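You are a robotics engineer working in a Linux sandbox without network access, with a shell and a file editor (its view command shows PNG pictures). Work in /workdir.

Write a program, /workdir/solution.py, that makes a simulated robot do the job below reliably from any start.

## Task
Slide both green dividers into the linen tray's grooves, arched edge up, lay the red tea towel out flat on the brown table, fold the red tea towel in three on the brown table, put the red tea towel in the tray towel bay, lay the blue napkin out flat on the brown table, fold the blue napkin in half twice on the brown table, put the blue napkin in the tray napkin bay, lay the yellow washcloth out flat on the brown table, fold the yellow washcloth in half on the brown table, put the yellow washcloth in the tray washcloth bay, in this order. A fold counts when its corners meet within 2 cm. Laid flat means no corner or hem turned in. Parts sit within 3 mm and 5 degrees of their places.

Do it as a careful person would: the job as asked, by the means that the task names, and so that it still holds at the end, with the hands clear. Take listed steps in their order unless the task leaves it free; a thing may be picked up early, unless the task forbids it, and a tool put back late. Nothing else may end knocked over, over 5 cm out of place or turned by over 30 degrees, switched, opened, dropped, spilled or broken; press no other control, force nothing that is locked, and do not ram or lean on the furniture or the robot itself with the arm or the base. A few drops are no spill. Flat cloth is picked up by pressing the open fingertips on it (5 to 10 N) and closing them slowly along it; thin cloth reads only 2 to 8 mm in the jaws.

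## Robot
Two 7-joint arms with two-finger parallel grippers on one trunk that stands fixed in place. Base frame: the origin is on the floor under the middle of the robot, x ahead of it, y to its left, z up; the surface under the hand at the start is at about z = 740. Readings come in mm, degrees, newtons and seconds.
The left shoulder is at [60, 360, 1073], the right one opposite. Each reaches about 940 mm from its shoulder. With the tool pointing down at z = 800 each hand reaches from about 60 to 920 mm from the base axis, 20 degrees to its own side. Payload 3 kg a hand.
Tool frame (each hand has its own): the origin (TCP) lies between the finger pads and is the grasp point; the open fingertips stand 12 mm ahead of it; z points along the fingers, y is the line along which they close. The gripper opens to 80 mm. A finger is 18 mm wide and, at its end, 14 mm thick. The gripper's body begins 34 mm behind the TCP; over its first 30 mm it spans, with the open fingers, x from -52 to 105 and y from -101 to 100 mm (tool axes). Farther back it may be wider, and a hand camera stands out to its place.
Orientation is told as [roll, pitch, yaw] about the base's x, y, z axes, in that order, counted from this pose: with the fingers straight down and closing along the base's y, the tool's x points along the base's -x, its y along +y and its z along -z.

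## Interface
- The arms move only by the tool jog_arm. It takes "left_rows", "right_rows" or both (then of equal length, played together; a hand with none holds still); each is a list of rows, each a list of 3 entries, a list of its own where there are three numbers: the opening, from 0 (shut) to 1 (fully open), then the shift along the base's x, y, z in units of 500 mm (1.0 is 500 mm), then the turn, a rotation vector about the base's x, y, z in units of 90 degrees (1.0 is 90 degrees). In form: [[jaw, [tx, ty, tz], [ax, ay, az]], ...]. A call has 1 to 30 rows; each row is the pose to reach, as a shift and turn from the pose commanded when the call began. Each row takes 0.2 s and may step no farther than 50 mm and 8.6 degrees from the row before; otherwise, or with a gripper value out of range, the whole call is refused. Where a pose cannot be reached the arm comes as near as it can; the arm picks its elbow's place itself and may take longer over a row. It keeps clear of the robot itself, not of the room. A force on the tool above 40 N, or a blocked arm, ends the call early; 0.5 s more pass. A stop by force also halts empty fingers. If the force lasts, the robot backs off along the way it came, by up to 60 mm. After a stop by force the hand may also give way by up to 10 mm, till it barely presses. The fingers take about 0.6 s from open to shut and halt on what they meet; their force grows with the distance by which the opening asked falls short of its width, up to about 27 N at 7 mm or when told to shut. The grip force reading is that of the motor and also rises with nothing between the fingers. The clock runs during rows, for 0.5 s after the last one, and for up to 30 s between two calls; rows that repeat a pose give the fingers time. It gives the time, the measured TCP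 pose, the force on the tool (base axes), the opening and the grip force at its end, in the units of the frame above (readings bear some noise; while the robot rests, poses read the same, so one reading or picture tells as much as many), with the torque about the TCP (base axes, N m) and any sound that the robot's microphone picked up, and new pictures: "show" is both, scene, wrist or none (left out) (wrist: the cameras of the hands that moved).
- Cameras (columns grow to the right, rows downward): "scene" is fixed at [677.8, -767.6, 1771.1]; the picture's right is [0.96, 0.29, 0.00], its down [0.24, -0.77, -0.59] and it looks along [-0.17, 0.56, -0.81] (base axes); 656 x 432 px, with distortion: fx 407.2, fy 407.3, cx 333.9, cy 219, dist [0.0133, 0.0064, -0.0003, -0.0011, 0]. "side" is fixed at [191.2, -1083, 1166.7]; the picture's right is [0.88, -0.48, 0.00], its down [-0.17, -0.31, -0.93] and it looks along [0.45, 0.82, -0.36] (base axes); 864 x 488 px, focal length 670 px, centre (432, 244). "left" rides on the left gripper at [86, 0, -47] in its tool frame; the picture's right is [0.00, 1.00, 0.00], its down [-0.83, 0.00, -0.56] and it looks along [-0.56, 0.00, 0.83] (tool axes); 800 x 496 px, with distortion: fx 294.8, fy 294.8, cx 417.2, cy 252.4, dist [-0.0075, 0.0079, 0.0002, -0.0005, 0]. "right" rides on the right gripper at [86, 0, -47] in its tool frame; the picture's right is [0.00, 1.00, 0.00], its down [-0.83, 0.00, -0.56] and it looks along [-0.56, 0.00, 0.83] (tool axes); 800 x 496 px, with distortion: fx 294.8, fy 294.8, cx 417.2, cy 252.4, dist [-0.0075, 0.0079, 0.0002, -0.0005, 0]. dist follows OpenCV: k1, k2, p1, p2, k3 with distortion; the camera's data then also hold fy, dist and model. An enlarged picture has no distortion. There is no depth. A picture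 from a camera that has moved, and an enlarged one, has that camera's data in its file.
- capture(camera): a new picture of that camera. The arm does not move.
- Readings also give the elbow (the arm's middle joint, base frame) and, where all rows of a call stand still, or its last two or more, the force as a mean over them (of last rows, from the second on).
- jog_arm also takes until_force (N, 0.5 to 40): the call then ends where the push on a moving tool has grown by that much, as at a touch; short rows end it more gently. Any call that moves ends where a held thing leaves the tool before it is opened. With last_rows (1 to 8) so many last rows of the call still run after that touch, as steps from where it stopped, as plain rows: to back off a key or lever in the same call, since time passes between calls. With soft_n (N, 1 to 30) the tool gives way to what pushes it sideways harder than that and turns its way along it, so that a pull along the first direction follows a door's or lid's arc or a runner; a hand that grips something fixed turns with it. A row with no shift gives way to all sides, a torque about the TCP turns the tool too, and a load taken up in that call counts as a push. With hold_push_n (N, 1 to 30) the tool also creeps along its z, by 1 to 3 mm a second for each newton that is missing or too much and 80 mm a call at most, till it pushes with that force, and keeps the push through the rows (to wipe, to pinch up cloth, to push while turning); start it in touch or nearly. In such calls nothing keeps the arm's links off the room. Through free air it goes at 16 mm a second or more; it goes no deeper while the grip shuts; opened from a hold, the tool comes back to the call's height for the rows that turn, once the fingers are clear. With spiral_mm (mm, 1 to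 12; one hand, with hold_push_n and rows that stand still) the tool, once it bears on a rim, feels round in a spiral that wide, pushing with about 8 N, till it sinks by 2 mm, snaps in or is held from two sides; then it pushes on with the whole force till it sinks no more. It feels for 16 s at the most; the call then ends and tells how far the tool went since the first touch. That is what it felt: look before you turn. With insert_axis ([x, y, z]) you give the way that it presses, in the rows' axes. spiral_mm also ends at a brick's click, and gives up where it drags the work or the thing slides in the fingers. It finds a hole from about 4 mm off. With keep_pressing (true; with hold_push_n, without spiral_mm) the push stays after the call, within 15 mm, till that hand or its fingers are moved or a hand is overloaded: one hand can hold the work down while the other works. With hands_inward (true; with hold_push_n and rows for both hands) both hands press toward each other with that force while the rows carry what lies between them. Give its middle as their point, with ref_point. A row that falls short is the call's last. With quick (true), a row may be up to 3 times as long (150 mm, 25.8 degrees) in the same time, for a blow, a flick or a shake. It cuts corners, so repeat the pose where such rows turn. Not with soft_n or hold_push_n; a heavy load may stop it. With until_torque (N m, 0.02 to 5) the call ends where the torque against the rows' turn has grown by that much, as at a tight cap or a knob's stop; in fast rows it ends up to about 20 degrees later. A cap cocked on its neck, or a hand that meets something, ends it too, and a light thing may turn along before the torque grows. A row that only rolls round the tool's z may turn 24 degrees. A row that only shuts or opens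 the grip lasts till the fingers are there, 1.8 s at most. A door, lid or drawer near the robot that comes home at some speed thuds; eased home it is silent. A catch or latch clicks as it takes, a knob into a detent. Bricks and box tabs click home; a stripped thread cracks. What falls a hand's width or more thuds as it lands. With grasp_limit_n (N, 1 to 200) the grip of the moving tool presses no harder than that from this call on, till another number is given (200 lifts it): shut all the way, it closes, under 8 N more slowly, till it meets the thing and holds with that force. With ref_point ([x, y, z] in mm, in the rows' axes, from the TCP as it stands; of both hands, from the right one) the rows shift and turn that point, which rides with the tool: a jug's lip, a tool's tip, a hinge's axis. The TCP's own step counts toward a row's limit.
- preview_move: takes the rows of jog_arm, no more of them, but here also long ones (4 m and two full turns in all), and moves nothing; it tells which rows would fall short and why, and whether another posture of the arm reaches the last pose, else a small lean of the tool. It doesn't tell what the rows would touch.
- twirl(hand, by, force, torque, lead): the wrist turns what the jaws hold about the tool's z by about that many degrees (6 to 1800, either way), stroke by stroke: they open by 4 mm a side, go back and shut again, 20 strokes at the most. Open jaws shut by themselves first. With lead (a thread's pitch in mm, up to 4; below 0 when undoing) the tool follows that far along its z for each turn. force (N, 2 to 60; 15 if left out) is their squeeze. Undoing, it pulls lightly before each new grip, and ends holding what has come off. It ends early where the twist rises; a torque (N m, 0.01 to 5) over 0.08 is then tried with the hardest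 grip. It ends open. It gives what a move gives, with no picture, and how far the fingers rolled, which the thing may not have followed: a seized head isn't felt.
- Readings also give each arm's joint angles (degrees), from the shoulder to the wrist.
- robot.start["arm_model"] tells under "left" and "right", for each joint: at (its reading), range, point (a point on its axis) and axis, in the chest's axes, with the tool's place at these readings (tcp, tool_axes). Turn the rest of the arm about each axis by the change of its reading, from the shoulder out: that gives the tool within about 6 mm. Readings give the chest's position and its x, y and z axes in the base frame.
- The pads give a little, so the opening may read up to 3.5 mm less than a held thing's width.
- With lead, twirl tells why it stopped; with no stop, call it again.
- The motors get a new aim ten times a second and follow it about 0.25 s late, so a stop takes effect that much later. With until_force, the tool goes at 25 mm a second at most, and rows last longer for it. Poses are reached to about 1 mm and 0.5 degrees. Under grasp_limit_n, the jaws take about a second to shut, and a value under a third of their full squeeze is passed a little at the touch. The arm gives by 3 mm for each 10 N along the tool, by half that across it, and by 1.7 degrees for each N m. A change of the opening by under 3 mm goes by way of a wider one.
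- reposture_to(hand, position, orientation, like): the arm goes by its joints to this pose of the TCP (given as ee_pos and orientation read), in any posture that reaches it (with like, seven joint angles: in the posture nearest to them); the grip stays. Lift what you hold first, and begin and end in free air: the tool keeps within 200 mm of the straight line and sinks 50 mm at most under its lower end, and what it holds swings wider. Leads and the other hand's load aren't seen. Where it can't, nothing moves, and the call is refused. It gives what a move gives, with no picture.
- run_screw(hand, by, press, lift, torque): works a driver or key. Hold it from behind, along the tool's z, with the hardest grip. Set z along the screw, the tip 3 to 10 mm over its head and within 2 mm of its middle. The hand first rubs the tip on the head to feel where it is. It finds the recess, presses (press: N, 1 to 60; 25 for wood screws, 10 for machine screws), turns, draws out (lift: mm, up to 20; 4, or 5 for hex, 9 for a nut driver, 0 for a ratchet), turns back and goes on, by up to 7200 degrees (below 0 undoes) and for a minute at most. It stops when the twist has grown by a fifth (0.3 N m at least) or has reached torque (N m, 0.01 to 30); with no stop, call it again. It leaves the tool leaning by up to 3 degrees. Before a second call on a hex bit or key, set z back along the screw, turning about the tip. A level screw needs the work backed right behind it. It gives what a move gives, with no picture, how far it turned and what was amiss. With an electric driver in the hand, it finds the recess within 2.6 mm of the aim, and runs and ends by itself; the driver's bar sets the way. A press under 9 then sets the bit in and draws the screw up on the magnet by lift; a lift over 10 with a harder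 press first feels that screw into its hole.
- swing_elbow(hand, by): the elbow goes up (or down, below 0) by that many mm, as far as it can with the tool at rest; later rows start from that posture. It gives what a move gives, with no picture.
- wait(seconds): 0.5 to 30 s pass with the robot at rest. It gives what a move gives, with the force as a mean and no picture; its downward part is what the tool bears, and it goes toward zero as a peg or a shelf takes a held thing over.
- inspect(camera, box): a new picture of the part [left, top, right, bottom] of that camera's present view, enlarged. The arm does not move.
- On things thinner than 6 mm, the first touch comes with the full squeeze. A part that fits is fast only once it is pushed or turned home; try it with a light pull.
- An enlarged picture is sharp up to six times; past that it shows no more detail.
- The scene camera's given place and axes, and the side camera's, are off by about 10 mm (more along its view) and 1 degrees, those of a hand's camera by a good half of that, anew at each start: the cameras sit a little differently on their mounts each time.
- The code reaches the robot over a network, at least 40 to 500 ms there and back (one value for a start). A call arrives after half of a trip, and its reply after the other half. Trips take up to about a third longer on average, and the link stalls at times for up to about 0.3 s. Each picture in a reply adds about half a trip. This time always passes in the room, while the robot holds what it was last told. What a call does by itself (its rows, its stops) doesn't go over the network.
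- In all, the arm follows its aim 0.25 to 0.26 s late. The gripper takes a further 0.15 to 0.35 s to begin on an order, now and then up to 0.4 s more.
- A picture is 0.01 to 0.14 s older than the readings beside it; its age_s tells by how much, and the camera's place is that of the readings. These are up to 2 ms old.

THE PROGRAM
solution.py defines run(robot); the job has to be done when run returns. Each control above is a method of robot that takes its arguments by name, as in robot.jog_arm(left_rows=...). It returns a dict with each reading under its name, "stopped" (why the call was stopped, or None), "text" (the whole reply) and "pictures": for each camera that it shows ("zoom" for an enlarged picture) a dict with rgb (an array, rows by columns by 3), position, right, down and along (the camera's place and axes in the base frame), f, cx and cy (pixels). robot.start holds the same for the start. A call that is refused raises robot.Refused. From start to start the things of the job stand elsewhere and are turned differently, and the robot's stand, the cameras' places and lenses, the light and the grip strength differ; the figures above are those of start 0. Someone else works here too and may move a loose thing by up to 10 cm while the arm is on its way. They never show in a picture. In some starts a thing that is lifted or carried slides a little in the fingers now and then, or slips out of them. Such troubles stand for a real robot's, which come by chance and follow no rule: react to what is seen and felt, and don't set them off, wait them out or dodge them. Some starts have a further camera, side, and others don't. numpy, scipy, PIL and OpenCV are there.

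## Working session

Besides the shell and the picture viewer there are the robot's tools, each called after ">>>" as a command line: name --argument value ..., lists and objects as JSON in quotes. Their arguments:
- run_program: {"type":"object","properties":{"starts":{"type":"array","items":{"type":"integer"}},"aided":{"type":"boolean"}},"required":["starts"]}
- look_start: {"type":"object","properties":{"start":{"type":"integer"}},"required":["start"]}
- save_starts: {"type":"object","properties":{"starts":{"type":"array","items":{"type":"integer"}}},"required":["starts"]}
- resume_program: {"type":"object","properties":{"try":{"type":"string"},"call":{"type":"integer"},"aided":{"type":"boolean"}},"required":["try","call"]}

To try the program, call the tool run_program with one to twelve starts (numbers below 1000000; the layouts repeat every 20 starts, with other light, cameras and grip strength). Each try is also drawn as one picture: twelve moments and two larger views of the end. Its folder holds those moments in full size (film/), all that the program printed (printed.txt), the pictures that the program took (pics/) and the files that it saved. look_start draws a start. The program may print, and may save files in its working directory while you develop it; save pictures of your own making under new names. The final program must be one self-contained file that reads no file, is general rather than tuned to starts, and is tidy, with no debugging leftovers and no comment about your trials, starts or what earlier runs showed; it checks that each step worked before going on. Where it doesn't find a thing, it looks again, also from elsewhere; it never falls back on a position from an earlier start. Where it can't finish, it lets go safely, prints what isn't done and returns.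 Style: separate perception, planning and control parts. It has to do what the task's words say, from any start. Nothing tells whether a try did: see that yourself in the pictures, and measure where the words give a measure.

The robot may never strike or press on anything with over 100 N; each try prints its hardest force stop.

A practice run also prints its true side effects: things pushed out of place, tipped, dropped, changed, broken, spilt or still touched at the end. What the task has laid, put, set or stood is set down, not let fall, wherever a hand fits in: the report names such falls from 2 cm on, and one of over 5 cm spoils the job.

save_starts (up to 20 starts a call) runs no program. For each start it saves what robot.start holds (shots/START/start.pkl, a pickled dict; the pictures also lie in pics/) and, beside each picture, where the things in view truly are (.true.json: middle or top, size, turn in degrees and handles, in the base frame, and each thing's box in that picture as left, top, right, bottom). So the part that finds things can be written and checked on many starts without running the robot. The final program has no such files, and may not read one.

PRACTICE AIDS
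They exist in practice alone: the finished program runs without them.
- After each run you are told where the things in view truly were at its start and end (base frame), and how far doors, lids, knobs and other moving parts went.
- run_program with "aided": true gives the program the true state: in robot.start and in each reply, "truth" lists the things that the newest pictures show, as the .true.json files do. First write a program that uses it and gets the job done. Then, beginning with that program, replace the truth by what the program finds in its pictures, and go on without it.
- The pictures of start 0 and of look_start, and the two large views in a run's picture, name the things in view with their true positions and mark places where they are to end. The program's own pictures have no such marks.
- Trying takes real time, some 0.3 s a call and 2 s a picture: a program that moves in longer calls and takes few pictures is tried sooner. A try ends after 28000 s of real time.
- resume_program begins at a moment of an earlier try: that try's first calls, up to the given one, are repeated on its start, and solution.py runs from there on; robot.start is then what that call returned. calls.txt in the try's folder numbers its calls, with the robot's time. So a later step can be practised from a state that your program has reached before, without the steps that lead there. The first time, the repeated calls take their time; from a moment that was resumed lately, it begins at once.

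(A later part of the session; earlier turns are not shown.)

>>> run_program --starts '[0,1,3,7,8,9,11,12,14,15,17,19]'

```text
start 0: the program ran to its end; ended at 113 s after 58 calls; force stops 0; side effects: none; picture: runs/008_start0/film.png
truly, at the start (base frame, mm): tray divider middle [779.0, -143.0, 771.0], turned 1.0 degrees; tray divider middle [827.0, -142.0, 771.0], turned 1.0 degrees; red tea towel middle [449.0, 341.0, 761.0]; brown table top [655.0, -60.0, 740.0], turned 90.0 degrees; tray towel bay top [434.0, -480.0, 748.0], turned 90.0 degrees; blue napkin middle [675.0, 374.0, 756.0]; tray napkin bay top [625.0, -480.0, 748.0], turned 90.0 degrees; yellow washcloth middle [716.0, 123.0, 758.0]; tray washcloth bay top [817.0, -480.0, 748.0], turned 90.0 degrees; slotted rest middle [803.0, -142.0, 750.0], turned -89.0 degrees; linen tray middle [625.0, -480.0, 762.0], turned 0.0 degrees
truly, at the end (base frame, mm): tray divider middle [724.0, -481.0, 774.0], turned 0.0 degrees; tray divider middle [528.0, -480.0, 774.0], turned 0.0 degrees; red tea towel middle [449.0, 341.0, 761.0]; brown table top [655.0, -60.0, 740.0], turned 90.0 degrees; tray towel bay top [434.0, -480.0, 748.0], turned 90.0 degrees; blue napkin middle [675.0, 374.0, 756.0]; tray napkin bay top [625.0, -480.0, 748.0], turned 90.0 degrees; yellow washcloth middle [716.0, 123.0, 758.0]; tray washcloth bay top [817.0, -480.0, 748.0], turned 90.0 degrees; linen tray middle [625.0, -480.0, 762.0], turned 0.0 degrees

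start 1: the program ran to its end; ended at 219 s after 116 calls; force stops 0; side effects: none; picture: runs/008_start1/film.png
truly, at the start (base frame, mm): tray divider middle [652.0, -155.0, 771.0], turned 9.0 degrees; tray divider middle [699.0, -147.0, 771.0], turned 9.0 degrees; red tea towel middle [449.0, 341.0, 761.0]; brown table top [655.0, -60.0, 740.0], turned 90.0 degrees; tray towel bay top [434.0, -480.0, 748.0], turned 90.0 degrees; blue napkin middle [675.0, 374.0, 756.0]; tray napkin bay top [625.0, -480.0, 748.0], turned 90.0 degrees; yellow washcloth middle [716.0, 123.0, 758.0]; tray washcloth bay top [817.0, -480.0, 748.0], turned 90.0 degrees; slotted rest middle [675.0, -151.0, 750.0], turned -81.0 degrees; linen tray middle [625.0, -480.0, 762.0], turned 0.0 degrees
truly, at the end (base frame, mm): tray divider middle [528.0, -481.0, 774.0], turned -180.0 degrees; tray divider middle [724.0, -479.0, 774.0], turned 0.0 degrees; red tea towel middle [449.0, 341.0, 761.0]; brown table top [655.0, -60.0, 740.0], turned 90.0 degrees; tray towel bay top [434.0, -480.0, 748.0], turned 90.0 degrees; blue napkin middle [675.0, 374.0, 756.0]; tray napkin bay top [625.0, -480.0, 748.0], turned 90.0 degrees; yellow washcloth middle [716.0, 123.0, 758.0]; tray washcloth bay top [817.0, -480.0, 748.0], turned 90.0 degrees; linen tray middle [625.0, -480.0, 762.0], turned 0.0 degrees; slotted rest middle [675.0, -151.0, 750.0], turned -80.0 degrees

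start 3: the program ran to its end; ended at 203 s after 108 calls; force stops 1, the hardest at 40 N; side effects: none; picture: runs/008_start3/film.png
truly, at the start (base frame, mm): tray divider middle [644.0, -118.0, 771.0], turned 0.0 degrees; tray divider middle [692.0, -118.0, 771.0], turned 0.0 degrees; red tea towel middle [449.0, 340.0, 761.0]; brown table top [655.0, -60.0, 740.0], turned 90.0 degrees; tray towel bay top [434.0, -480.0, 748.0], turned 90.0 degrees; blue napkin middle [675.0, 374.0, 756.0]; tray napkin bay top [625.0, -480.0, 748.0], turned 90.0 degrees; yellow washcloth middle [716.0, 122.0, 758.0]; tray washcloth bay top [817.0, -480.0, 748.0], turned 90.0 degrees; slotted rest middle [668.0, -118.0, 750.0], turned -90.0 degrees; linen tray middle [625.0, -480.0, 762.0], turned 0.0 degrees
truly, at the end (base frame, mm): tray divider middle [724.0, -481.0, 774.0], turned 0.0 degrees; tray divider middle [528.0, -481.0, 774.0], turned 0.0 degrees; red tea towel middle [449.0, 340.0, 761.0]; brown table top [655.0, -60.0, 740.0], turned 90.0 degrees; tray towel bay top [434.0, -480.0, 748.0], turned 90.0 degrees; blue napkin middle [675.0, 374.0, 756.0]; tray napkin bay top [625.0, -480.0, 748.0], turned 90.0 degrees; yellow washcloth middle [716.0, 122.0, 758.0]; tray washcloth bay top [817.0, -480.0, 748.0], turned 90.0 degrees; linen tray middle [625.0, -480.0, 762.0], turned 0.0 degrees; slotted rest middle [669.0, -118.0, 750.0], turned -90.0 degrees

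start 7: the program ran to its end; ended at 157 s after 93 calls; force stops 0; side effects: none; picture: runs/008_start7/film.png
truly, at the start (base frame, mm): tray divider middle [790.0, -138.0, 771.0], turned 7.0 degrees; tray divider middle [838.0, -132.0, 771.0], turned 7.0 degrees; red tea towel middle [449.0, 341.0, 761.0]; brown table top [655.0, -60.0, 740.0], turned 90.0 degrees; tray towel bay top [434.0, -480.0, 748.0], turned 90.0 degrees; blue napkin middle [675.0, 374.0, 756.0]; tray napkin bay top [625.0, -480.0, 748.0], turned 90.0 degrees; yellow washcloth middle [716.0, 123.0, 758.0]; tray washcloth bay top [817.0, -480.0, 748.0], turned 90.0 degrees; linen tray middle [625.0, -480.0, 762.0], turned 0.0 degrees; slotted rest middle [814.0, -135.0, 750.0], turned -83.0 degrees
truly, at the end (base frame, mm): tray divider middle [723.0, -480.0, 774.0], turned 0.0 degrees; tray divider middle [454.0, -21.0, 766.0], turned 0.0 degrees; red tea towel middle [449.0, 341.0, 761.0]; brown table top [655.0, -60.0, 740.0], turned 90.0 degrees; tray towel bay top [434.0, -480.0, 748.0], turned 90.0 degrees; blue napkin middle [675.0, 374.0, 756.0]; tray napkin bay top [625.0, -480.0, 748.0], turned 90.0 degrees; yellow washcloth middle [716.0, 123.0, 758.0]; tray washcloth bay top [817.0, -480.0, 748.0], turned 90.0 degrees; slotted rest middle [818.0, -134.0, 750.0], turned -84.0 degrees
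~~~~~~~~~~~~~~~~~~~~~~~~~~~~~~~~~^^
  File "solution.py", line 800, in fit_both
    held = self.take(self.find_loose())
                     ~~~~~~~~~~~~~~~^^
  File "solution.py", line 840, in find_loose
    raise Unfinished("a divider was not found")
<run_path>.Unfinished: a divider was not found

start 8: the program ran to its end; ended at 451 s after 236 calls; force stops 1, the hardest at 40 N; side effects: none; picture: runs/008_start8/film.png
truly, at the start (base frame, mm): tray divider middle [615.0, -160.0, 771.0], turned 20.0 degrees; tray divider middle [661.0, -144.0, 771.0], turned 20.0 degrees; red tea towel middle [449.0, 340.0, 761.0]; brown table top [655.0, -60.0, 740.0], turned 90.0 degrees; tray towel bay top [434.0, -480.0, 748.0], turned 90.0 degrees; blue napkin middle [675.0, 374.0, 756.0]; tray napkin bay top [625.0, -480.0, 748.0], turned 90.0 degrees; yellow washcloth middle [716.0, 122.0, 758.0]; tray washcloth bay top [817.0, -480.0, 748.0], turned 90.0 degrees; slotted rest middle [638.0, -152.0, 750.0], turned -70.0 degrees; linen tray middle [625.0, -480.0, 762.0], turned 0.0 degrees
truly, at the end (base frame, mm): tray divider middle [723.0, -481.0, 774.0], turned 0.0 degrees; tray divider middle [457.0, -25.0, 766.0], turned 0.0 degrees; red tea towel middle [449.0, 340.0, 761.0]; brown table top [655.0, -60.0, 740.0], turned 90.0 degrees; tray towel bay top [433.0, -480.0, 748.0], turned 90.0 degrees; blue napkin middle [675.0, 374.0, 756.0]; tray napkin bay top [625.0, -480.0, 748.0], turned 90.0 degrees; yellow washcloth middle [716.0, 122.0, 758.0]; tray washcloth bay top [816.0, -480.0, 748.0], turned 90.0 degrees; slotted rest middle [637.0, -152.0, 750.0], turned -70.0 degrees
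^^^^^^^
  File "solution.py", line 966, in run
    DividerFitter(arms, scene).fit_both()
    ~~~~~~~~~~~~~~~~~~~~~~~~~~~~~~~~~~~^^
  File "solution.py", line 804, in fit_both
    raise Unfinished("a divider would not go into its groove")
<run_path>.Unfinished: a divider would not go into its groove

start 9: the program ran to its end; ended at 119 s after 57 calls; force stops 0; side effects: none; picture: runs/008_start9/film.png
truly, at the start (base frame, mm): tray divider middle [700.0, -126.0, 771.0], turned -20.0 degrees; tray divider middle [745.0, -143.0, 771.0], turned -20.0 degrees; red tea towel middle [449.0, 341.0, 761.0]; brown table top [655.0, -60.0, 740.0], turned 90.0 degrees; tray towel bay top [434.0, -480.0, 748.0], turned 90.0 degrees; blue napkin middle [675.0, 374.0, 756.0]; tray napkin bay top [625.0, -480.0, 748.0], turned 90.0 degrees; yellow washcloth middle [716.0, 123.0, 758.0]; tray washcloth bay top [817.0, -480.0, 748.0], turned 90.0 degrees; slotted rest middle [722.0, -135.0, 750.0], turned -110.0 degrees
truly, at the end (base frame, mm): tray divider middle [723.0, -481.0, 774.0], turned 0.0 degrees; tray divider middle [527.0, -480.0, 774.0], turned 0.0 degrees; red tea towel middle [449.0, 341.0, 761.0]; brown table top [655.0, -60.0, 740.0], turned 90.0 degrees; tray towel bay top [434.0, -480.0, 748.0], turned 90.0 degrees; blue napkin middle [675.0, 374.0, 756.0]; tray napkin bay top [625.0, -480.0, 748.0], turned 90.0 degrees; yellow washcloth middle [716.0, 123.0, 758.0]; tray washcloth bay top [817.0, -480.0, 748.0], turned 90.0 degrees; linen tray middle [625.0, -480.0, 762.0], turned 0.0 degrees; slotted rest middle [720.0, -134.0, 750.0], turned -110.0 degrees

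start 11: the program ran to its end; ended at 233 s after 127 calls; force stops 0; side effects: none; picture: runs/008_start11/film.png
truly, at the start (base frame, mm): tray divider middle [762.0, -142.0, 771.0], turned 16.0 degrees; tray divider middle [808.0, -129.0, 771.0], turned 16.0 degrees; red tea towel middle [449.0, 341.0, 761.0]; brown table top [655.0, -60.0, 740.0], turned 90.0 degrees; tray towel bay top [434.0, -480.0, 748.0], turned 90.0 degrees; blue napkin middle [675.0, 374.0, 756.0]; tray napkin bay top [625.0, -480.0, 748.0], turned 90.0 degrees; yellow washcloth middle [716.0, 123.0, 758.0]; tray washcloth bay top [817.0, -480.0, 748.0], turned 90.0 degrees; slotted rest middle [785.0, -136.0, 750.0], turned -74.0 degrees; linen tray middle [625.0, -480.0, 762.0], turned 0.0 degrees
truly, at the end (base frame, mm): tray divider middle [724.0, -481.0, 774.0], turned 0.0 degrees; tray divider middle [528.0, -479.0, 774.0], turned 0.0 degrees; red tea towel middle [449.0, 341.0, 761.0]; brown table top [655.0, -60.0, 740.0], turned 90.0 degrees; tray towel bay top [434.0, -480.0, 748.0], turned 90.0 degrees; blue napkin middle [675.0, 374.0, 756.0]; tray napkin bay top [625.0, -480.0, 748.0], turned 90.0 degrees; yellow washcloth middle [716.0, 123.0, 758.0]; tray washcloth bay top [817.0, -480.0, 748.0], turned 90.0 degrees; linen tray middle [625.0, -480.0, 762.0], turned 0.0 degrees

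start 12: the program ran to its end; ended at 139 s after 69 calls; force stops 0; side effects: none; picture: runs/008_start12/film.png
truly, at the start (base frame, mm): tray divider middle [650.0, -158.0, 771.0], turned -1.0 degrees; tray divider middle [698.0, -159.0, 771.0], turned -1.0 degrees; red tea towel middle [449.0, 341.0, 761.0]; brown table top [655.0, -60.0, 740.0], turned 90.0 degrees; tray towel bay top [434.0, -480.0, 748.0], turned 90.0 degrees; blue napkin middle [675.0, 374.0, 756.0]; tray napkin bay top [625.0, -480.0, 748.0], turned 90.0 degrees; yellow washcloth middle [716.0, 123.0, 758.0]; tray washcloth bay top [817.0, -480.0, 748.0], turned 90.0 degrees; slotted rest middle [674.0, -158.0, 750.0], turned -91.0 degrees; linen tray middle [625.0, -480.0, 762.0], turned 0.0 degrees
truly, at the end (base frame, mm): tray divider middle [724.0, -480.0, 774.0], turned 0.0 degrees; tray divider middle [528.0, -480.0, 774.0], turned 0.0 degrees; red tea towel middle [449.0, 341.0, 761.0]; brown table top [655.0, -60.0, 740.0], turned 90.0 degrees; tray towel bay top [434.0, -480.0, 748.0], turned 90.0 degrees; blue napkin middle [675.0, 374.0, 756.0]; tray napkin bay top [625.0, -480.0, 748.0], turned 90.0 degrees; yellow washcloth middle [716.0, 123.0, 758.0]; tray washcloth bay top [817.0, -480.0, 748.0], turned 90.0 degrees; linen tray middle [625.0, -480.0, 762.0], turned 0.0 degrees; slotted rest middle [674.0, -158.0, 750.0], turned -91.0 degrees

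start 14: the program ran to its end; ended at 156 s after 73 calls; force stops 0; side effects: none; picture: runs/008_start14/film.png
truly, at the start (base frame, mm): tray divider middle [715.0, -87.0, 771.0], turned 13.0 degrees; tray divider middle [761.0, -76.0, 771.0], turned 13.0 degrees; red tea towel middle [399.0, 391.0, 761.0]; brown table top [605.0, -10.0, 740.0], turned 90.0 degrees; tray towel bay top [384.0, -430.0, 748.0], turned 90.0 degrees; blue napkin middle [625.0, 424.0, 756.0]; tray napkin bay top [575.0, -430.0, 748.0], turned 90.0 degrees; yellow washcloth middle [666.0, 173.0, 758.0]; tray washcloth bay top [767.0, -430.0, 748.0], turned 90.0 degrees; slotted rest middle [738.0, -82.0, 750.0], turned -77.0 degrees; linen tray middle [575.0, -430.0, 762.0], turned 0.0 degrees
truly, at the end (base frame, mm): tray divider middle [674.0, -431.0, 774.0], turned 0.0 degrees; tray divider middle [478.0, -431.0, 774.0], turned 0.0 degrees; red tea towel middle [399.0, 391.0, 761.0]; brown table top [605.0, -10.0, 740.0], turned 90.0 degrees; tray towel bay top [384.0, -430.0, 748.0], turned 90.0 degrees; blue napkin middle [625.0, 424.0, 756.0]; tray napkin bay top [575.0, -430.0, 748.0], turned 90.0 degrees; yellow washcloth middle [666.0, 173.0, 758.0]; tray washcloth bay top [767.0, -430.0, 748.0], turned 90.0 degrees; linen tray middle [575.0, -430.0, 762.0], turned 0.0 degrees

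start 15: the program ran to its end; ended at 153 s after 77 calls; force stops 0; side effects: none; picture: runs/008_start15/film.png
truly, at the start (base frame, mm): tray divider middle [719.0, -132.0, 771.0], turned -6.0 degrees; tray divider middle [767.0, -137.0, 771.0], turned -6.0 degrees; red tea towel middle [449.0, 341.0, 761.0]; brown table top [655.0, -60.0, 740.0], turned 90.0 degrees; tray towel bay top [434.0, -480.0, 748.0], turned 90.0 degrees; blue napkin middle [675.0, 374.0, 756.0]; tray napkin bay top [625.0, -480.0, 748.0], turned 90.0 degrees; yellow washcloth middle [716.0, 123.0, 758.0]; tray washcloth bay top [817.0, -480.0, 748.0], turned 90.0 degrees; slotted rest middle [743.0, -135.0, 750.0], turned -96.0 degrees; linen tray middle [625.0, -480.0, 762.0], turned 0.0 degrees
truly, at the end (base frame, mm): tray divider middle [723.0, -480.0, 774.0], turned 0.0 degrees; tray divider middle [527.0, -481.0, 774.0], turned 0.0 degrees; red tea towel middle [449.0, 341.0, 761.0]; brown table top [655.0, -60.0, 740.0], turned 90.0 degrees; tray towel bay top [434.0, -480.0, 748.0], turned 90.0 degrees; blue napkin middle [675.0, 374.0, 756.0]; tray napkin bay top [625.0, -480.0, 748.0], turned 90.0 degrees; yellow washcloth middle [716.0, 123.0, 758.0]; tray washcloth bay top [817.0, -480.0, 748.0], turned 90.0 degrees; linen tray middle [625.0, -480.0, 762.0], turned 0.0 degrees

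start 17: the program ran to its end; ended at 151 s after 70 calls; force stops 0; side effects: none; picture: runs/008_start17/film.png
truly, at the start (base frame, mm): tray divider middle [763.0, -152.0, 771.0], turned -6.0 degrees; tray divider middle [811.0, -157.0, 771.0], turned -6.0 degrees; red tea towel middle [449.0, 341.0, 761.0]; brown table top [655.0, -60.0, 740.0], turned 90.0 degrees; tray towel bay top [434.0, -480.0, 748.0], turned 90.0 degrees; blue napkin middle [675.0, 374.0, 756.0]; tray napkin bay top [625.0, -480.0, 748.0], turned 90.0 degrees; yellow washcloth middle [716.0, 123.0, 758.0]; tray washcloth bay top [817.0, -480.0, 748.0], turned 90.0 degrees; linen tray middle [625.0, -480.0, 762.0], turned 0.0 degrees; slotted rest middle [787.0, -154.0, 750.0], turned -96.0 degrees
truly, at the end (base frame, mm): tray divider middle [527.0, -481.0, 774.0], turned 0.0 degrees; tray divider middle [723.0, -481.0, 774.0], turned 0.0 degrees; red tea towel middle [449.0, 341.0, 761.0]; brown table top [655.0, -60.0, 740.0], turned 90.0 degrees; tray towel bay top [434.0, -480.0, 748.0], turned 90.0 degrees; blue napkin middle [675.0, 374.0, 756.0]; tray napkin bay top [625.0, -480.0, 748.0], turned 90.0 degrees; yellow washcloth middle [716.0, 123.0, 758.0]; tray washcloth bay top [817.0, -480.0, 748.0], turned 90.0 degrees; linen tray middle [625.0, -480.0, 762.0], turned 0.0 degrees

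start 19: the program ran to its end; ended at 151 s after 79 calls; force stops 0; side effects: none; picture: runs/008_start19/film.png
truly, at the start (base frame, mm): tray divider middle [715.0, -118.0, 771.0], turned -26.0 degrees; tray divider middle [758.0, -139.0, 771.0], turned -26.0 degrees; red tea towel middle [449.0, 341.0, 761.0]; brown table top [655.0, -60.0, 740.0], turned 90.0 degrees; tray towel bay top [434.0, -480.0, 748.0], turned 90.0 degrees; blue napkin middle [675.0, 374.0, 756.0]; tray napkin bay top [625.0, -480.0, 748.0], turned 90.0 degrees; yellow washcloth middle [716.0, 123.0, 758.0]; tray washcloth bay top [817.0, -480.0, 748.0], turned 90.0 degrees; slotted rest middle [736.0, -128.0, 750.0], turned -116.0 degrees; linen tray middle [625.0, -480.0, 762.0], turned 0.0 degrees
truly, at the end (base frame, mm): tray divider middle [723.0, -478.0, 774.0], turned 0.0 degrees; tray divider middle [527.0, -480.0, 774.0], turned 0.0 degrees; red tea towel middle [449.0, 341.0, 761.0]; brown table top [655.0, -60.0, 740.0], turned 90.0 degrees; tray towel bay top [434.0, -479.0, 748.0], turned 90.0 degrees; blue napkin middle [675.0, 374.0, 756.0]; tray napkin bay top [625.0, -479.0, 748.0], turned 90.0 degrees; yellow washcloth middle [716.0, 123.0, 758.0]; tray washcloth bay top [817.0, -479.0, 748.0], turned 90.0 degrees; linen tray middle [625.0, -479.0, 762.0], turned 0.0 degrees
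```

```bash
cd /workdir && ls && ls src dev && wc -l src/*.py dev/*.py && ls runs | tail -30
```

```text
__pycache__
dev
pics
runs
shots
solution.py
src
start0
v
dev:
build.sh
cal2.py
cal_test.py
col.py
debug.py
e1.py
e2.py
e3.py
e4.py
e5.py
e6.py
keys.py
lib0.py
lib1.py
mont.py
mounts.pkl
per1.py
sheet.py
summ.py
t.py
x1.py

src:
a_base.py
b_camera.py
c_rigid.py
e_plan.py
g_arms.py
h_scene.py
i_dividers.py
z_job.py
   96 src/a_base.py
  141 src/b_camera.py
  205 src/c_rigid.py
  140 src/e_plan.py
  121 src/g_arms.py
   73 src/h_scene.py
  183 src/i_dividers.py
    7 src/z_job.py
   48 dev/cal2.py
   73 dev/cal_test.py
   19 dev/col.py
   44 dev/debug.py
   15 dev/e1.py
   25 dev/e2.py
   20 dev/e3.py
  116 dev/e4.py
   18 dev/e5.py
   60 dev/e6.py
    1 dev/keys.py
   61 dev/lib0.py
   94 dev/lib1.py
   11 dev/mont.py
  118 dev/per1.py
   11 dev/sheet.py
   11 dev/summ.py
   23 dev/t.py
   11 dev/x1.py
 1745 total
005_start2
005_start5
005_start6
005_start7
005_start9
006_start5
007_start0
007_start10
007_start13
007_start16
007_start18
007_start2
007_start4
007_start5
007_start6
007_start7
007_start8
007_start9
008_start0
008_start1
008_start11
008_start12
008_start14
008_start15
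008_start17
008_start19
008_start3
008_start7
008_start8
008_start9
```

```bash
cd /workdir && cat src/a_base.py src/b_camera.py
```

```text
"""Fits the linen tray's two dividers, then spreads, folds and stows three cloths.

Lengths are in mm, angles in degrees, places in the robot's base frame. The parts:
geometry, perception (pictures to poses and outlines), planning (poses and outlines to
grasps and paths), control (the arms) and the job that ties them together.
"""
import itertools
import math
from collections import namedtuple

import cv2
import numpy as np
from scipy import ndimage
from scipy.optimize import least_squares
from scipy.spatial.transform import Rotation

# The robot.
HANDS = ("left", "right")
SHOULDER = {"left": (60.0, 360.0, 1073.0), "right": (60.0, -360.0, 1073.0)}
ARM_LENGTH = 719.0                     # shoulder to wrist, stretched
WRIST_BACK, WRIST_ASIDE = 207.0, 88.0  # the wrist, from the TCP
FINGERTIP = 12.3                       # ahead of the TCP
FULL_OPENING = 80.0
CAMERA_AT = np.array([86.0, 0.0, -47.0])
CAMERA_ALONG = np.array([-0.559, 0.0, 0.829])
NOMINAL_TABLE = 740.0

# The tray and its dividers.
TRAY_LENGTH, TRAY_WIDTH = 580.0, 313.0
TRAY_RIM, TRAY_FLOOR = 45.0, 8.0       # above the table
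GROOVE_AT, RIB_OUTSIDE = 98.0, 12.4    # from the tray's middle, from the groove's middle
BAY_PITCH = 191.5
DIVIDER_THICK, DIVIDER_LENGTH, DIVIDER_HEIGHT = 10.0, 292.0, 52.0
ARCH_RUN, ARCH_RISE = 36.0, 15.0
REST_LENGTH, REST_WIDTH = 180.0, 80.0


class Unfinished(Exception):
    """A step could not be brought to its end."""


# ======================================================================================
# Geometry
# ======================================================================================

UP = np.array([0.0, 0.0, 1.0])
Pose = namedtuple("Pose", "at axes")


def vec(*values):
    return np.array(values, float)


def size(v):
    return float(np.linalg.norm(v))


def unit(v):
    return np.asarray(v, float) / max(size(v), 1e-9)


def lifted(xy, z):
    """The point or points with these x and y at height z."""
    xy = np.asarray(xy, float)[..., :2]
    return np.concatenate([xy, np.full(xy.shape[:-1] + (1,), float(z))], axis=-1)


def heading(v):
    return math.degrees(math.atan2(v[1], v[0]))


def toward(angle):
    return vec(math.cos(math.radians(angle)), math.sin(math.radians(angle)))


def left_of(v):
    return vec(-v[1], v[0])


def cross2(a, b):
    return a[..., 0] * b[..., 1] - a[..., 1] * b[..., 0]


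def turn(axis, angle):
    return Rotation.from_rotvec(unit(axis) * math.radians(angle)).as_matrix()


def angle_of(rotation):
    return math.degrees(Rotation.from_matrix(rotation).magnitude())


def tool(yaw=0.0, pitch=0.0, roll=0.0):
    """The tool's axes for an orientation as the robot tells it."""
    return (Rotation.from_euler("xyz", [roll, pitch, yaw], degrees=True).as_matrix()
            @ np.diag([-1.0, 1.0, -1.0]))


# ======================================================================================
# Perception: cameras
# ======================================================================================

class View:
    """A hand camera's picture with its geometry, corrected by the camera's mount error."""

    def __init__(self, picture, mount=np.zeros(6)):
        self.rgb = picture["rgb"]
        u, _, vt = np.linalg.svd(
            np.column_stack([picture["right"], picture["down"], picture["along"]]))
        self.at = np.array(picture["position"], float) + u @ vt @ mount[:3]
        self.axes = u @ vt @ Rotation.from_rotvec(mount[3:]).as_matrix()
        self.matrix = np.array([[picture["f"], 0, picture["cx"]],
                                [0, picture.get("fy", picture["f"]), picture["cy"]],
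                                [0, 0, 1]], float)
        self.dist = np.array(picture.get("dist", np.zeros(5)), float)

    def slopes(self, points):
        """Where points lie on the image plane at unit distance."""
        local = (np.asarray(points, float) - self.at) @ self.axes
        return local[..., :2] / np.maximum(local[..., 2:], 1e-3)

    def slopes_of_pixels(self, pixels):
        pixels = np.asarray(pixels, float).reshape(-1, 1, 2)
        return cv2.undistortPoints(pixels, self.matrix, self.dist).reshape(-1, 2)

    def pixels(self, slopes):
        x, y = np.moveaxis(np.clip(slopes, -2.5, 2.5), -1, 0)
        k1, k2, p1, p2, k3 = self.dist
        r2 = x * x + y * y
        gain = 1 + r2 * (k1 + r2 * (k2 + r2 * k3))
        bent = np.stack([x * gain + 2 * p1 * x * y + p2 * (r2 + 2 * x * x),
                         y * gain + 2 * p2 * x * y + p1 * (r2 + 2 * y * y)], -1)
        return bent * np.diag(self.matrix)[:2] + self.matrix[:2, 2]

    def sees(self, slopes):
        """True where the picture shows the room: within its frame and off the open fingers."""
        pixels = self.pixels(slopes)
        framed = ((pixels > 2) & (pixels < vec(*self.rgb.shape[1::-1]) - 3)).all(-1)
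        fingers = (slopes[..., 1] > 0.25) & (abs(slopes[..., 0]) > 0.3) | (slopes[..., 1] > 0.7)
        return framed & ~fingers

    def rays(self, slopes):
        return lifted(slopes, 1) @ self.axes.T

    def on_level(self, slopes, z):
        """Where the rays through image points meet the level z."""
        rays = self.rays(slopes)
        return self.at[:2] + rays[..., :2] * (z - self.at[2]) / np.minimum(rays[..., 2:], -0.05)

    def colours(self, points):
        """The colours at a 2-D array of points, and where they are valid."""
        slopes = self.slopes(points)
        pixels = self.pixels(slopes).astype(np.float32)
        rgb = cv2.remap(self.rgb, pixels[..., 0], pixels[..., 1], cv2.INTER_CUBIC)
        return rgb, self.sees(slopes)


class Plan:
    """A view redrawn as a map of one level; rows run along x and columns along y."""

    def __init__(self, view, centre, half, z, cell=1.0):
        self.origin, self.cell = np.asarray(centre, float)[:2] - half, cell
        steps = cell * np.arange(int(2 * half / cell))
        self.xy = self.origin + np.stack(np.meshgrid(steps, steps, indexing="ij"), -1)
        self.rgb, self.seen = view.colours(lifted(self.xy, z))

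    def place(self, pixels):
        return self.origin + self.cell * np.asarray(pixels, float)[..., ::-1]

    def pixel(self, xy):
        return ((np.asarray(xy, float) - self.origin) / self.cell)[..., ::-1]


def morph(mask, operation, radius):
    disk = cv2.getStructuringElement(cv2.MORPH_ELLIPSE, (2 * radius + 1,) * 2)
    return cv2.morphologyEx(mask.astype(np.uint8), operation, disk) > 0


def contours(mask):
    found = cv2.findContours(mask.astype(np.uint8), cv2.RETR_EXTERNAL, cv2.CHAIN_APPROX_NONE)[0]
    return [contour[:, 0] for contour in found]


def match_features(views, centre):
    """Rows of (view, other view, image point, other image point) that show the same spot."""
    sift = cv2.SIFT_create(1500, contrastThreshold=0.008)
    features = []
    for view in views:
        plan = Plan(view, centre, 420, NOMINAL_TABLE + 5)
        spots, marks = sift.detectAndCompute(cv2.cvtColor(plan.rgb, cv2.COLOR_RGB2GRAY),
                                             morph(plan.seen, cv2.MORPH_ERODE, 8).astype(np.uint8))
        xy = plan.place(np.reshape([spot.pt for spot in spots], (-1, 2)))
        features.append((xy, marks, view.slopes(lifted(xy, NOMINAL_TABLE + 5))))
    rows = []
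    for (i, a), (j, b) in itertools.combinations(enumerate(features), 2):
        if min(len(a[0]), len(b[0])) < 2:
            continue
        near = np.linalg.norm(a[0][:, None] - b[0][None], axis=2) < 45
        for pair in cv2.BFMatcher().knnMatch(a[1], b[1], k=2, mask=near.astype(np.uint8)):
            if len(pair) == 2 and pair[0].distance < min(260, 0.7 * pair[1].distance):
                rows.append((i, j, *a[2][pair[0].queryIdx], *b[2][pair[0].trainIdx]))
    return np.reshape(rows, (-1, 6))


def calibrate(pictures, centre):
    """The mount error under which one camera's rays meet best, and the heights they meet at."""
    views = [View(picture) for picture in pictures]
    matches = match_features(views, centre)
    if len(matches) < 40:
        return None, None
    i, j = matches[:, :2].astype(int).T
    axes, places = np.array([v.axes for v in views]), np.array([v.at for v in views])

    def meet(mount):
        at = places + axes @ mount[:3]
        turned = axes @ Rotation.from_rotvec(mount[3:]).as_matrix()
        a = np.einsum("nij,nj->ni", turned[i], lifted(matches[:, 2:4], 1))
        b = np.einsum("nij,nj->ni", turned[j], lifted(matches[:, 4:6], 1))
        normal, base = np.cross(a, b), at[j] - at[i]
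        sine = np.linalg.norm(normal, axis=1)
        depth = (np.cross(base, b) * normal).sum(1) / sine ** 2
        return (base * normal).sum(1) / sine, at[i, 2] + a[:, 2] * depth, sine

    usual = vec(5, 5, 10, 0.01, 0.01, 0.01)
    mount = np.zeros(6)
    for scale in (4, 1.5, 0.5):
        mount = least_squares(lambda m: np.r_[meet(m)[0], 0.5 * m / usual], mount,
                              loss="cauchy", f_scale=scale, x_scale=usual).x
    gaps, heights, sine = meet(mount)
    return mount, heights[(abs(gaps) < 1) & (sine > 0.2)]


def table_height(heights):
    """The level near the nominal one at which most matched spots lie."""
    levels = NOMINAL_TABLE + np.arange(-25, 25, 0.5)
    level = levels[np.argmax((abs(heights[:, None] - levels) < 2).sum(0))]
    return float(np.median(heights[abs(heights - level) < 3]))
```

```bash
cd /workdir && cat src/c_rigid.py src/e_plan.py
```

```text
# ======================================================================================
# Perception: table, tray and dividers
# ======================================================================================

def table_edge(view, z, axis, span, across):
    """Where, within span along an axis, the table's straight edge runs across it."""
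    along, beside = np.arange(*span), np.arange(*across, 2.0)
    grid = np.stack(np.meshgrid(along, beside, indexing="ij"), -1)
    rgb, seen = view.colours(lifted(grid[..., ::-1] if axis else grid, z))
    tone = np.log(rgb.astype(np.float32) + 8)
    step = np.linalg.norm(ndimage.gaussian_filter(tone, (1.5, 1.5, 0), order=(1, 0, 0)), axis=-1)
    step = np.where(morph(seen, cv2.MORPH_ERODE, 5), np.minimum(step, 0.08), 0)
    return float(along[np.argmax(np.quantile(step, 0.35, axis=1) + step.mean(1))])


class Tray:
    """The tray's middle and the heading of its length, from towel bay to washcloth bay."""

    def __init__(self, middle, angle):
        self.middle, self.angle = np.asarray(middle, float), angle
        self.along, self.across = toward(angle), toward(angle + 90)

    def place(self, local):
        return self.middle + np.asarray(local, float) @ np.array([self.along, self.across])

    def groove(self, side):
        return self.place((side * GROOVE_AT, 0))

    def bay(self, index):
        return self.place(((index - 1) * BAY_PITCH, 0))


def tray_edges(ribs):
    """Spots on the rim's edges in the tray's frame, each with the way into the bright wood."""
    rows = []
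    for side in (-1, 1):
        rows += [(a, side * TRAY_WIDTH / 2, 0, -side) for a in np.linspace(-280, 280, 41)]
        rows += [(side * TRAY_LENGTH / 2, b, -side, 0) for b in np.linspace(-145, 145, 21)]
    if ribs:
        for groove, flank, end in itertools.product((-1, 1), repeat=3):
            rows += [(groove * GROOVE_AT + flank * RIB_OUTSIDE, end * b, -flank, 0)
                     for b in np.linspace(140.5, 143, 4)]
    return np.array(rows).reshape(-1, 2, 2).transpose(1, 0, 2)


def woodiness(rgb):
    red, green, blue = np.moveaxis(rgb.astype(np.float32), -1, 0)
    return np.log(np.maximum(red + green - blue, 0) + 20)


def search_tray(view, rim_z):
    """The tray's rough pose, by sliding its rim over the whole view."""
    cell, margin = 3.0, 112
    plan = Plan(view, view.at, 260 + cell * margin, rim_z, cell)
    tone, valid = woodiness(plan.rgb), morph(plan.seen, cv2.MORPH_ERODE, 4)
    slope = [valid * np.clip(ndimage.gaussian_filter(tone, 1.3, order=order), -0.1, 0.1)
             for order in ((1, 0), (0, 1))]
    spots, ways = tray_edges(ribs=False)
    count, best = len(tone) - 2 * margin, (-np.inf, None)
    for angle in np.arange(-90, 90, 1.5):
        frame = Tray((0, 0), angle)
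        votes = np.zeros((count, count), np.float32)
        cells = np.round(frame.place(spots) / cell).astype(int) + margin
        for (i, j), way in zip(cells, frame.place(ways)):
            window = np.s_[i:i + count, j:j + count]
            votes += way[0] * slope[0][window] + way[1] * slope[1][window]
        if votes.max() > best[0]:
            i, j = np.unravel_index(votes.argmax(), votes.shape)
            best = (votes.max(), Tray(plan.xy[i + margin, j + margin], angle))
    return best[1]


def fit_tray(view, rim_z, tray):
    """The pose refined on the edges of rim and ribs, or None where they are not there."""
    for reach, ribs in ((9, False), (5, True), (2.5, True)):
        spots, ways = tray_edges(ribs)
        frame, steps = Tray((0, 0), tray.angle), np.arange(-reach - 1, reach + 1.1, 0.25)
        at, ways = tray.place(spots), frame.place(ways)
        rgb, seen = view.colours(lifted(at[:, None] + steps[:, None] * ways[:, None], rim_z))
        slope = ndimage.gaussian_filter1d(woodiness(rgb), 2.5, axis=1, order=1)[:, 4:-4] * 4
        seen = seen.all(1)
        found = seen & (slope.max(1) > 0.05)
        if found.sum() < 20:
            return None
        offset = steps[4:-4][slope.argmax(1)][found]
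        effect = np.column_stack([ways, cross2(at - tray.middle, ways) / 200])[found]
        change = least_squares(lambda c: np.r_[effect @ c - offset, 0.1 * c], np.zeros(3),
                               loss="cauchy", f_scale=reach / 3).x
        tray = Tray(tray.middle + change[:2], tray.angle + math.degrees(change[2] / 200))
    return tray if (abs(effect @ change - offset) < 1.8).sum() > 0.6 * seen.sum() else None


def orient_tray(view, floor_z, tray):
    """The same tray, headed toward the end bay with the longer label: WASHCLOTH."""
    grid = np.stack(np.meshgrid(np.arange(-60.0, 60), np.arange(-110.0, 110), indexing="ij"), -1)
    spread = []
    for side in (-1, 1):
        rgb, seen = view.colours(lifted(tray.place(grid + (side * BAY_PITCH, 0)), floor_z))
        tone = woodiness(rgb)
        ink = (ndimage.grey_closing(tone, (11, 11)) - tone > 0.2) & morph(seen, cv2.MORPH_ERODE, 6)
        spread.append(np.quantile(abs(grid[ink][:, 1]), 0.8) if ink.sum() > 100 else 55)
    return tray if spread[1] >= spread[0] else Tray(tray.middle, tray.angle + 180)


def divider_corners():
    """The divider's corners about its middle: x through its thickness, y along it, z to the arch."""
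    y, z = DIVIDER_LENGTH / 2, DIVIDER_HEIGHT / 2
    profile = ((y, -z), (y, z - ARCH_RISE), (y - ARCH_RUN, z))
    return np.array([(face * DIVIDER_THICK / 2, end * a, b)
                     for face in (-1, 1) for end in (-1, 1) for a, b in profile])


class GreenShapes:
    """The green regions of a view and their outlines."""

    def __init__(self, view):
        self.view = view
        red, green, blue = np.moveaxis(cv2.blur(view.rgb.astype(np.float32), (3, 3)) + 6, -1, 0)
        mask = (green > 1.22 * red) & (green > 1.08 * blue) & (green > 20)
        self.mask = morph(mask, cv2.MORPH_OPEN, 1)
        self.outlines = [view.slopes_of_pixels(c) for c in contours(self.mask) if len(c) > 60]
        points = np.vstack([self.thinned(outline) for outline in self.outlines] + [np.zeros((0, 2))])
        self.points = points[view.sees(points) & view.sees(points + (0, 0.01))]

    @staticmethod
    def thinned(outline):
        """Every eighth point along a shape's length, and all of those across its short ends."""
        length = np.linalg.svd(outline - outline.mean(0), full_matrices=False)[2][0]
        tangent = np.roll(outline, -4, 0) - np.roll(outline, 4, 0)
        across = abs(cross2(tangent, length)) > 2 * abs(tangent @ length)
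        return outline[across | (np.arange(len(outline)) % 8 == 0)]

    def patches(self, z):
        """The middle and the heading of each long green region, were it at height z."""
        for outline in self.outlines:
            xy = self.view.on_level(outline, z)
            (x, y), sides, angle = cv2.minAreaRect(xy.astype(np.float32))
            if 80 < max(sides) < 500:
                yield vec(x, y), angle + (0 if sides[0] > sides[1] else 90)

    def gaps(self, pose):
        """How far each outline point lies outside the silhouette of a divider so posed."""
        corners = self.view.slopes(pose.at + divider_corners() @ pose.axes.T)
        hull = corners[cv2.convexHull(corners.astype(np.float32), returnPoints=False)[:, 0]]
        sides = np.roll(hull, -1, 0) - hull
        sides /= np.maximum(np.linalg.norm(sides, axis=1, keepdims=True), 1e-9)
        outside = cross2(self.points[:, None] - hull, sides).max(1)
        return outside * ((pose.at - self.view.at) @ self.view.axes[:, 2])

    def cover(self, pose):
        """The share of a divider so posed that the picture shows as green."""
        grid = itertools.product((0,), np.linspace(-135, 135, 19), np.linspace(-20, 12, 4))
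        slopes = self.view.slopes(pose.at + np.array(list(grid)) @ pose.axes.T)
        pixels = np.round(self.view.pixels(slopes[self.view.sees(slopes)])).astype(int)
        return self.mask[pixels[:, 1], pixels[:, 0]].sum() / len(slopes)


def divider_guesses(shapes, z):
    """Poses, standing or lying, that would explain a long straight piece of green outline."""
    for outline in shapes.outlines:
        xy = shapes.view.on_level(outline, z).astype(np.float32)
        polygon = cv2.approxPolyDP(xy, 4, True)[:, 0].astype(float)
        if cross2(polygon, np.roll(polygon, -1, 0)).sum() < 0:
            polygon = polygon[::-1]
        for a, b in zip(polygon, np.roll(polygon, -1, 0)):
            if size(b - a) < 100:
                continue
            along = lifted(unit(b - a), 0)
            inward = np.cross(UP, along)
            for arch, inset in ((UP, 5), (-UP, 5), (inward, 26), (-inward, 26)):
                yield Pose(lifted((a + b) / 2, z) + inset * inward,
                           np.column_stack([np.cross(along, arch), along, arch]))


def fit_divider(all_shapes, pose):
    """The pose refined on the green outlines, with how much outline it explains."""
    def moved(change):
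        return Pose(pose.at + change[:3],
                    pose.axes @ Rotation.from_rotvec(change[3:] / (140, 25, 140)).as_matrix())

    def gaps(change):
        return np.concatenate([shapes.gaps(moved(change)) for shapes in all_shapes])

    change = np.zeros(6)
    for scale in (5, 1.5, 0.5):
        change = least_squares(lambda c: np.r_[gaps(c), 0.01 * c], change, loss="arctan",
                               f_scale=scale, max_nfev=20).x
    cover = min(shapes.cover(moved(change)) for shapes in all_shapes)
    return moved(change), np.exp(-(gaps(change) / 0.7) ** 2).sum() * (cover > 0.7)


def find_dividers(views, z):
    """The poses of the dividers that all these views show, the clearest first."""
    all_shapes = [GreenShapes(view) for view in views]
    fits = [fit_divider(all_shapes, guess) for guess in divider_guesses(all_shapes[0], z)]
    found = []
    for pose, support in sorted(fits, key=lambda fit: -fit[1]):
        fresh = sum((abs(shapes.gaps(pose)) < 1.2).sum() for shapes in all_shapes)
        if support > 0 and fresh > 50 * len(views):
            found.append(pose)
            for shapes in all_shapes:
                shapes.points = shapes.points[shapes.gaps(pose) > 2.5]
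    return found


# ======================================================================================
# Planning: reach, viewpoints and divider grasps
# ======================================================================================

def reach_margin(hand, pose):
    """How far the arm is from being stretched with its tool at this pose."""
    span = pose.at - WRIST_BACK * pose.axes[:, 2] - SHOULDER[hand]
    along = span @ pose.axes[:, 2]
    return ARM_LENGTH - math.hypot(along, math.sqrt(span @ span - along ** 2) - WRIST_ASIDE)


def easy_yaw(hand, at):
    """The yaw at which the last joint stands in the middle of its range."""
    return heading(at[:2] - SHOULDER[hand][:2]) + (-45 if hand == "left" else 45)


def twist(hand, pose):
    """How far the tool is turned from its easy yaw; the wrist allows about 160 either way."""
    forward = -pose.axes[:2, 0] - left_of(pose.axes[:2, 1])
    return (heading(forward) - easy_yaw(hand, pose.at) + 180) % 360 - 180


def feasible(hand, pose):
    return reach_margin(hand, pose) > 6 and abs(twist(hand, pose)) < 157


def flipped(pose):
    """The same grasp with the two fingers changing places."""
    return Pose(pose.at, pose.axes * (-1, -1, 1))


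def viewpoint(target, height, yaw, pitch):
    """The tool pose whose camera looks at a target from this height above it."""
    axes = tool(yaw, pitch)
    along = axes @ CAMERA_ALONG
    return Pose(target + along * height / along[2] - axes @ CAMERA_AT, axes)


def overhead(hand, target, height, yaw, pitch=32):
    """A viewpoint within reach, with the picture's rows level with yaw or its opposite."""
    for lower in np.arange(1, 0.5, -0.05):
        for slant, angle in itertools.product((0, 8, 16), (yaw, yaw + 180)):
            pose = viewpoint(target, height * lower, angle, pitch - slant)
            if feasible(hand, pose):
                return pose
    return viewpoint(target, height, yaw, pitch)


def compose(a, b):
    return Pose(a.at + a.axes @ b.at, a.axes @ b.axes)


def inverse(pose):
    return Pose(-pose.axes.T @ pose.at, pose.axes.T)


def is_standing(divider):
    return divider.axes[2, 2] > 0.94 and abs(divider.axes[2, 0]) < 0.2


def is_seated(divider, tray, side, floor_z):
    """True if the divider stands in that groove, both ends down, arch up."""
    feet = divider.at + np.array([(0, end * DIVIDER_LENGTH / 2, -DIVIDER_HEIGHT / 2)
                                  for end in (-1, 1)]) @ divider.axes.T
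    off = feet[:, :2] - tray.groove(side)
    return (is_standing(divider) and abs(off @ tray.along).max() < 5
            and abs(feet[:, 2] - floor_z).max() < 6)


def top_grasp(divider, shifts=(0, 15, 30, 45)):
    """The right hand's grasp on a standing divider's top, as near its middle as reach allows."""
    along = divider.axes[:, 1] * np.sign(divider.axes[:2, 1] @ (vec(0, 1) + 0.01))
    across = unit(np.cross(along, UP))
    arch = np.cross(across, along)
    for shift in shifts:
        tilt, lean = min(shift / 4, 10), 3 * (shift > 40)
        axes = (turn(across, tilt) @ turn(along, -lean)
                @ np.column_stack([-along, -across, -arch]))
        grasp = Pose(divider.at - shift * along + (10 + tilt / 2) * arch, axes)
        if reach_margin("right", grasp) > 5:
            break
    return grasp


def crosswise_grasp(divider, table_z):
    """A grasp from above across the middle of a divider that lies or leans anyhow."""
    along = divider.axes[:, 1]
    across = unit(np.cross(along, UP))
    half_height = abs(divider.axes[2, ::2]) @ (DIVIDER_THICK / 2, DIVIDER_HEIGHT / 2)
    tips = max(divider.at[2] - min(half_height, 8) + 1, table_z + 1.5)
    return Pose(lifted(divider.at, tips + FINGERTIP),
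                np.column_stack([along, across, np.cross(along, across)]))


def end_grasp(divider, table_z):
    """The left hand's grasp across a flat divider from which a quarter turn stands it up."""
    arch = unit(lifted(divider.axes[:, 2], 0))
    outward = np.cross(UP, arch)
    tips = max(divider.at[2] - DIVIDER_THICK / 2, table_z) + 1
    return Pose(lifted(divider.at + 92 * outward, tips + FINGERTIP),
                np.column_stack([outward, arch, -UP]))


def held_pose(hand_pose, divider, width):
    """The divider in the tool's frame once pads that far apart have squared and centred it."""
    held = compose(inverse(hand_pose), divider)
    gripped = held.axes[:, 0 if width < 25 else 2]
    gripped = gripped * np.sign(gripped[1])
    square = turn(np.cross(gripped, (0, 1, 0)), math.degrees(math.acos(min(gripped[1], 1))))
    return Pose(square @ held.at * (1, 0, 1), square @ held.axes)


def divider_over_groove(tray, side, sense, shift, foot_z, tilt):
    """A divider above a groove, shifted along it and tilted so that its right end is lower."""
    along = lifted(tray.across * np.sign(tray.across[1]), 0)
    across = np.cross(along, UP)
    axes = turn(across, tilt) @ np.column_stack([sense * across, sense * along, UP])
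    foot = lifted(tray.groove(side), foot_z) + shift * along
    return Pose(foot + axes[:, 2] * DIVIDER_HEIGHT / 2, axes)


def divider_on_table(divider, spot, table_z):
    """Where to set down a held divider: on its foot, or flat with its arch away from the robot."""
    rise = divider.axes[2, 2]
    if abs(rise) < 0.7:
        face = UP * np.sign(divider.axes[2, 0])
        axes = np.column_stack([face, np.cross((1, 0, 0), face), (1, 0, 0)])
    else:
        along = vec(0, np.sign(divider.axes[1, 1]), 0)
        arch = UP if rise > 0 else turn((0, 1, 0), -30) @ -UP
        axes = np.column_stack([np.cross(along, arch), along, arch])
    return Pose(lifted(spot, table_z - (divider_corners() @ axes.T)[:, 2].min()), axes)


def rest_border(dividers):
    """The largest y that the rest under these standing dividers can reach."""
    return max(d.at[1] + abs(d.axes[1, :2]) @ (REST_WIDTH / 2 - 24, REST_LENGTH / 2)
               for d in dividers)
```

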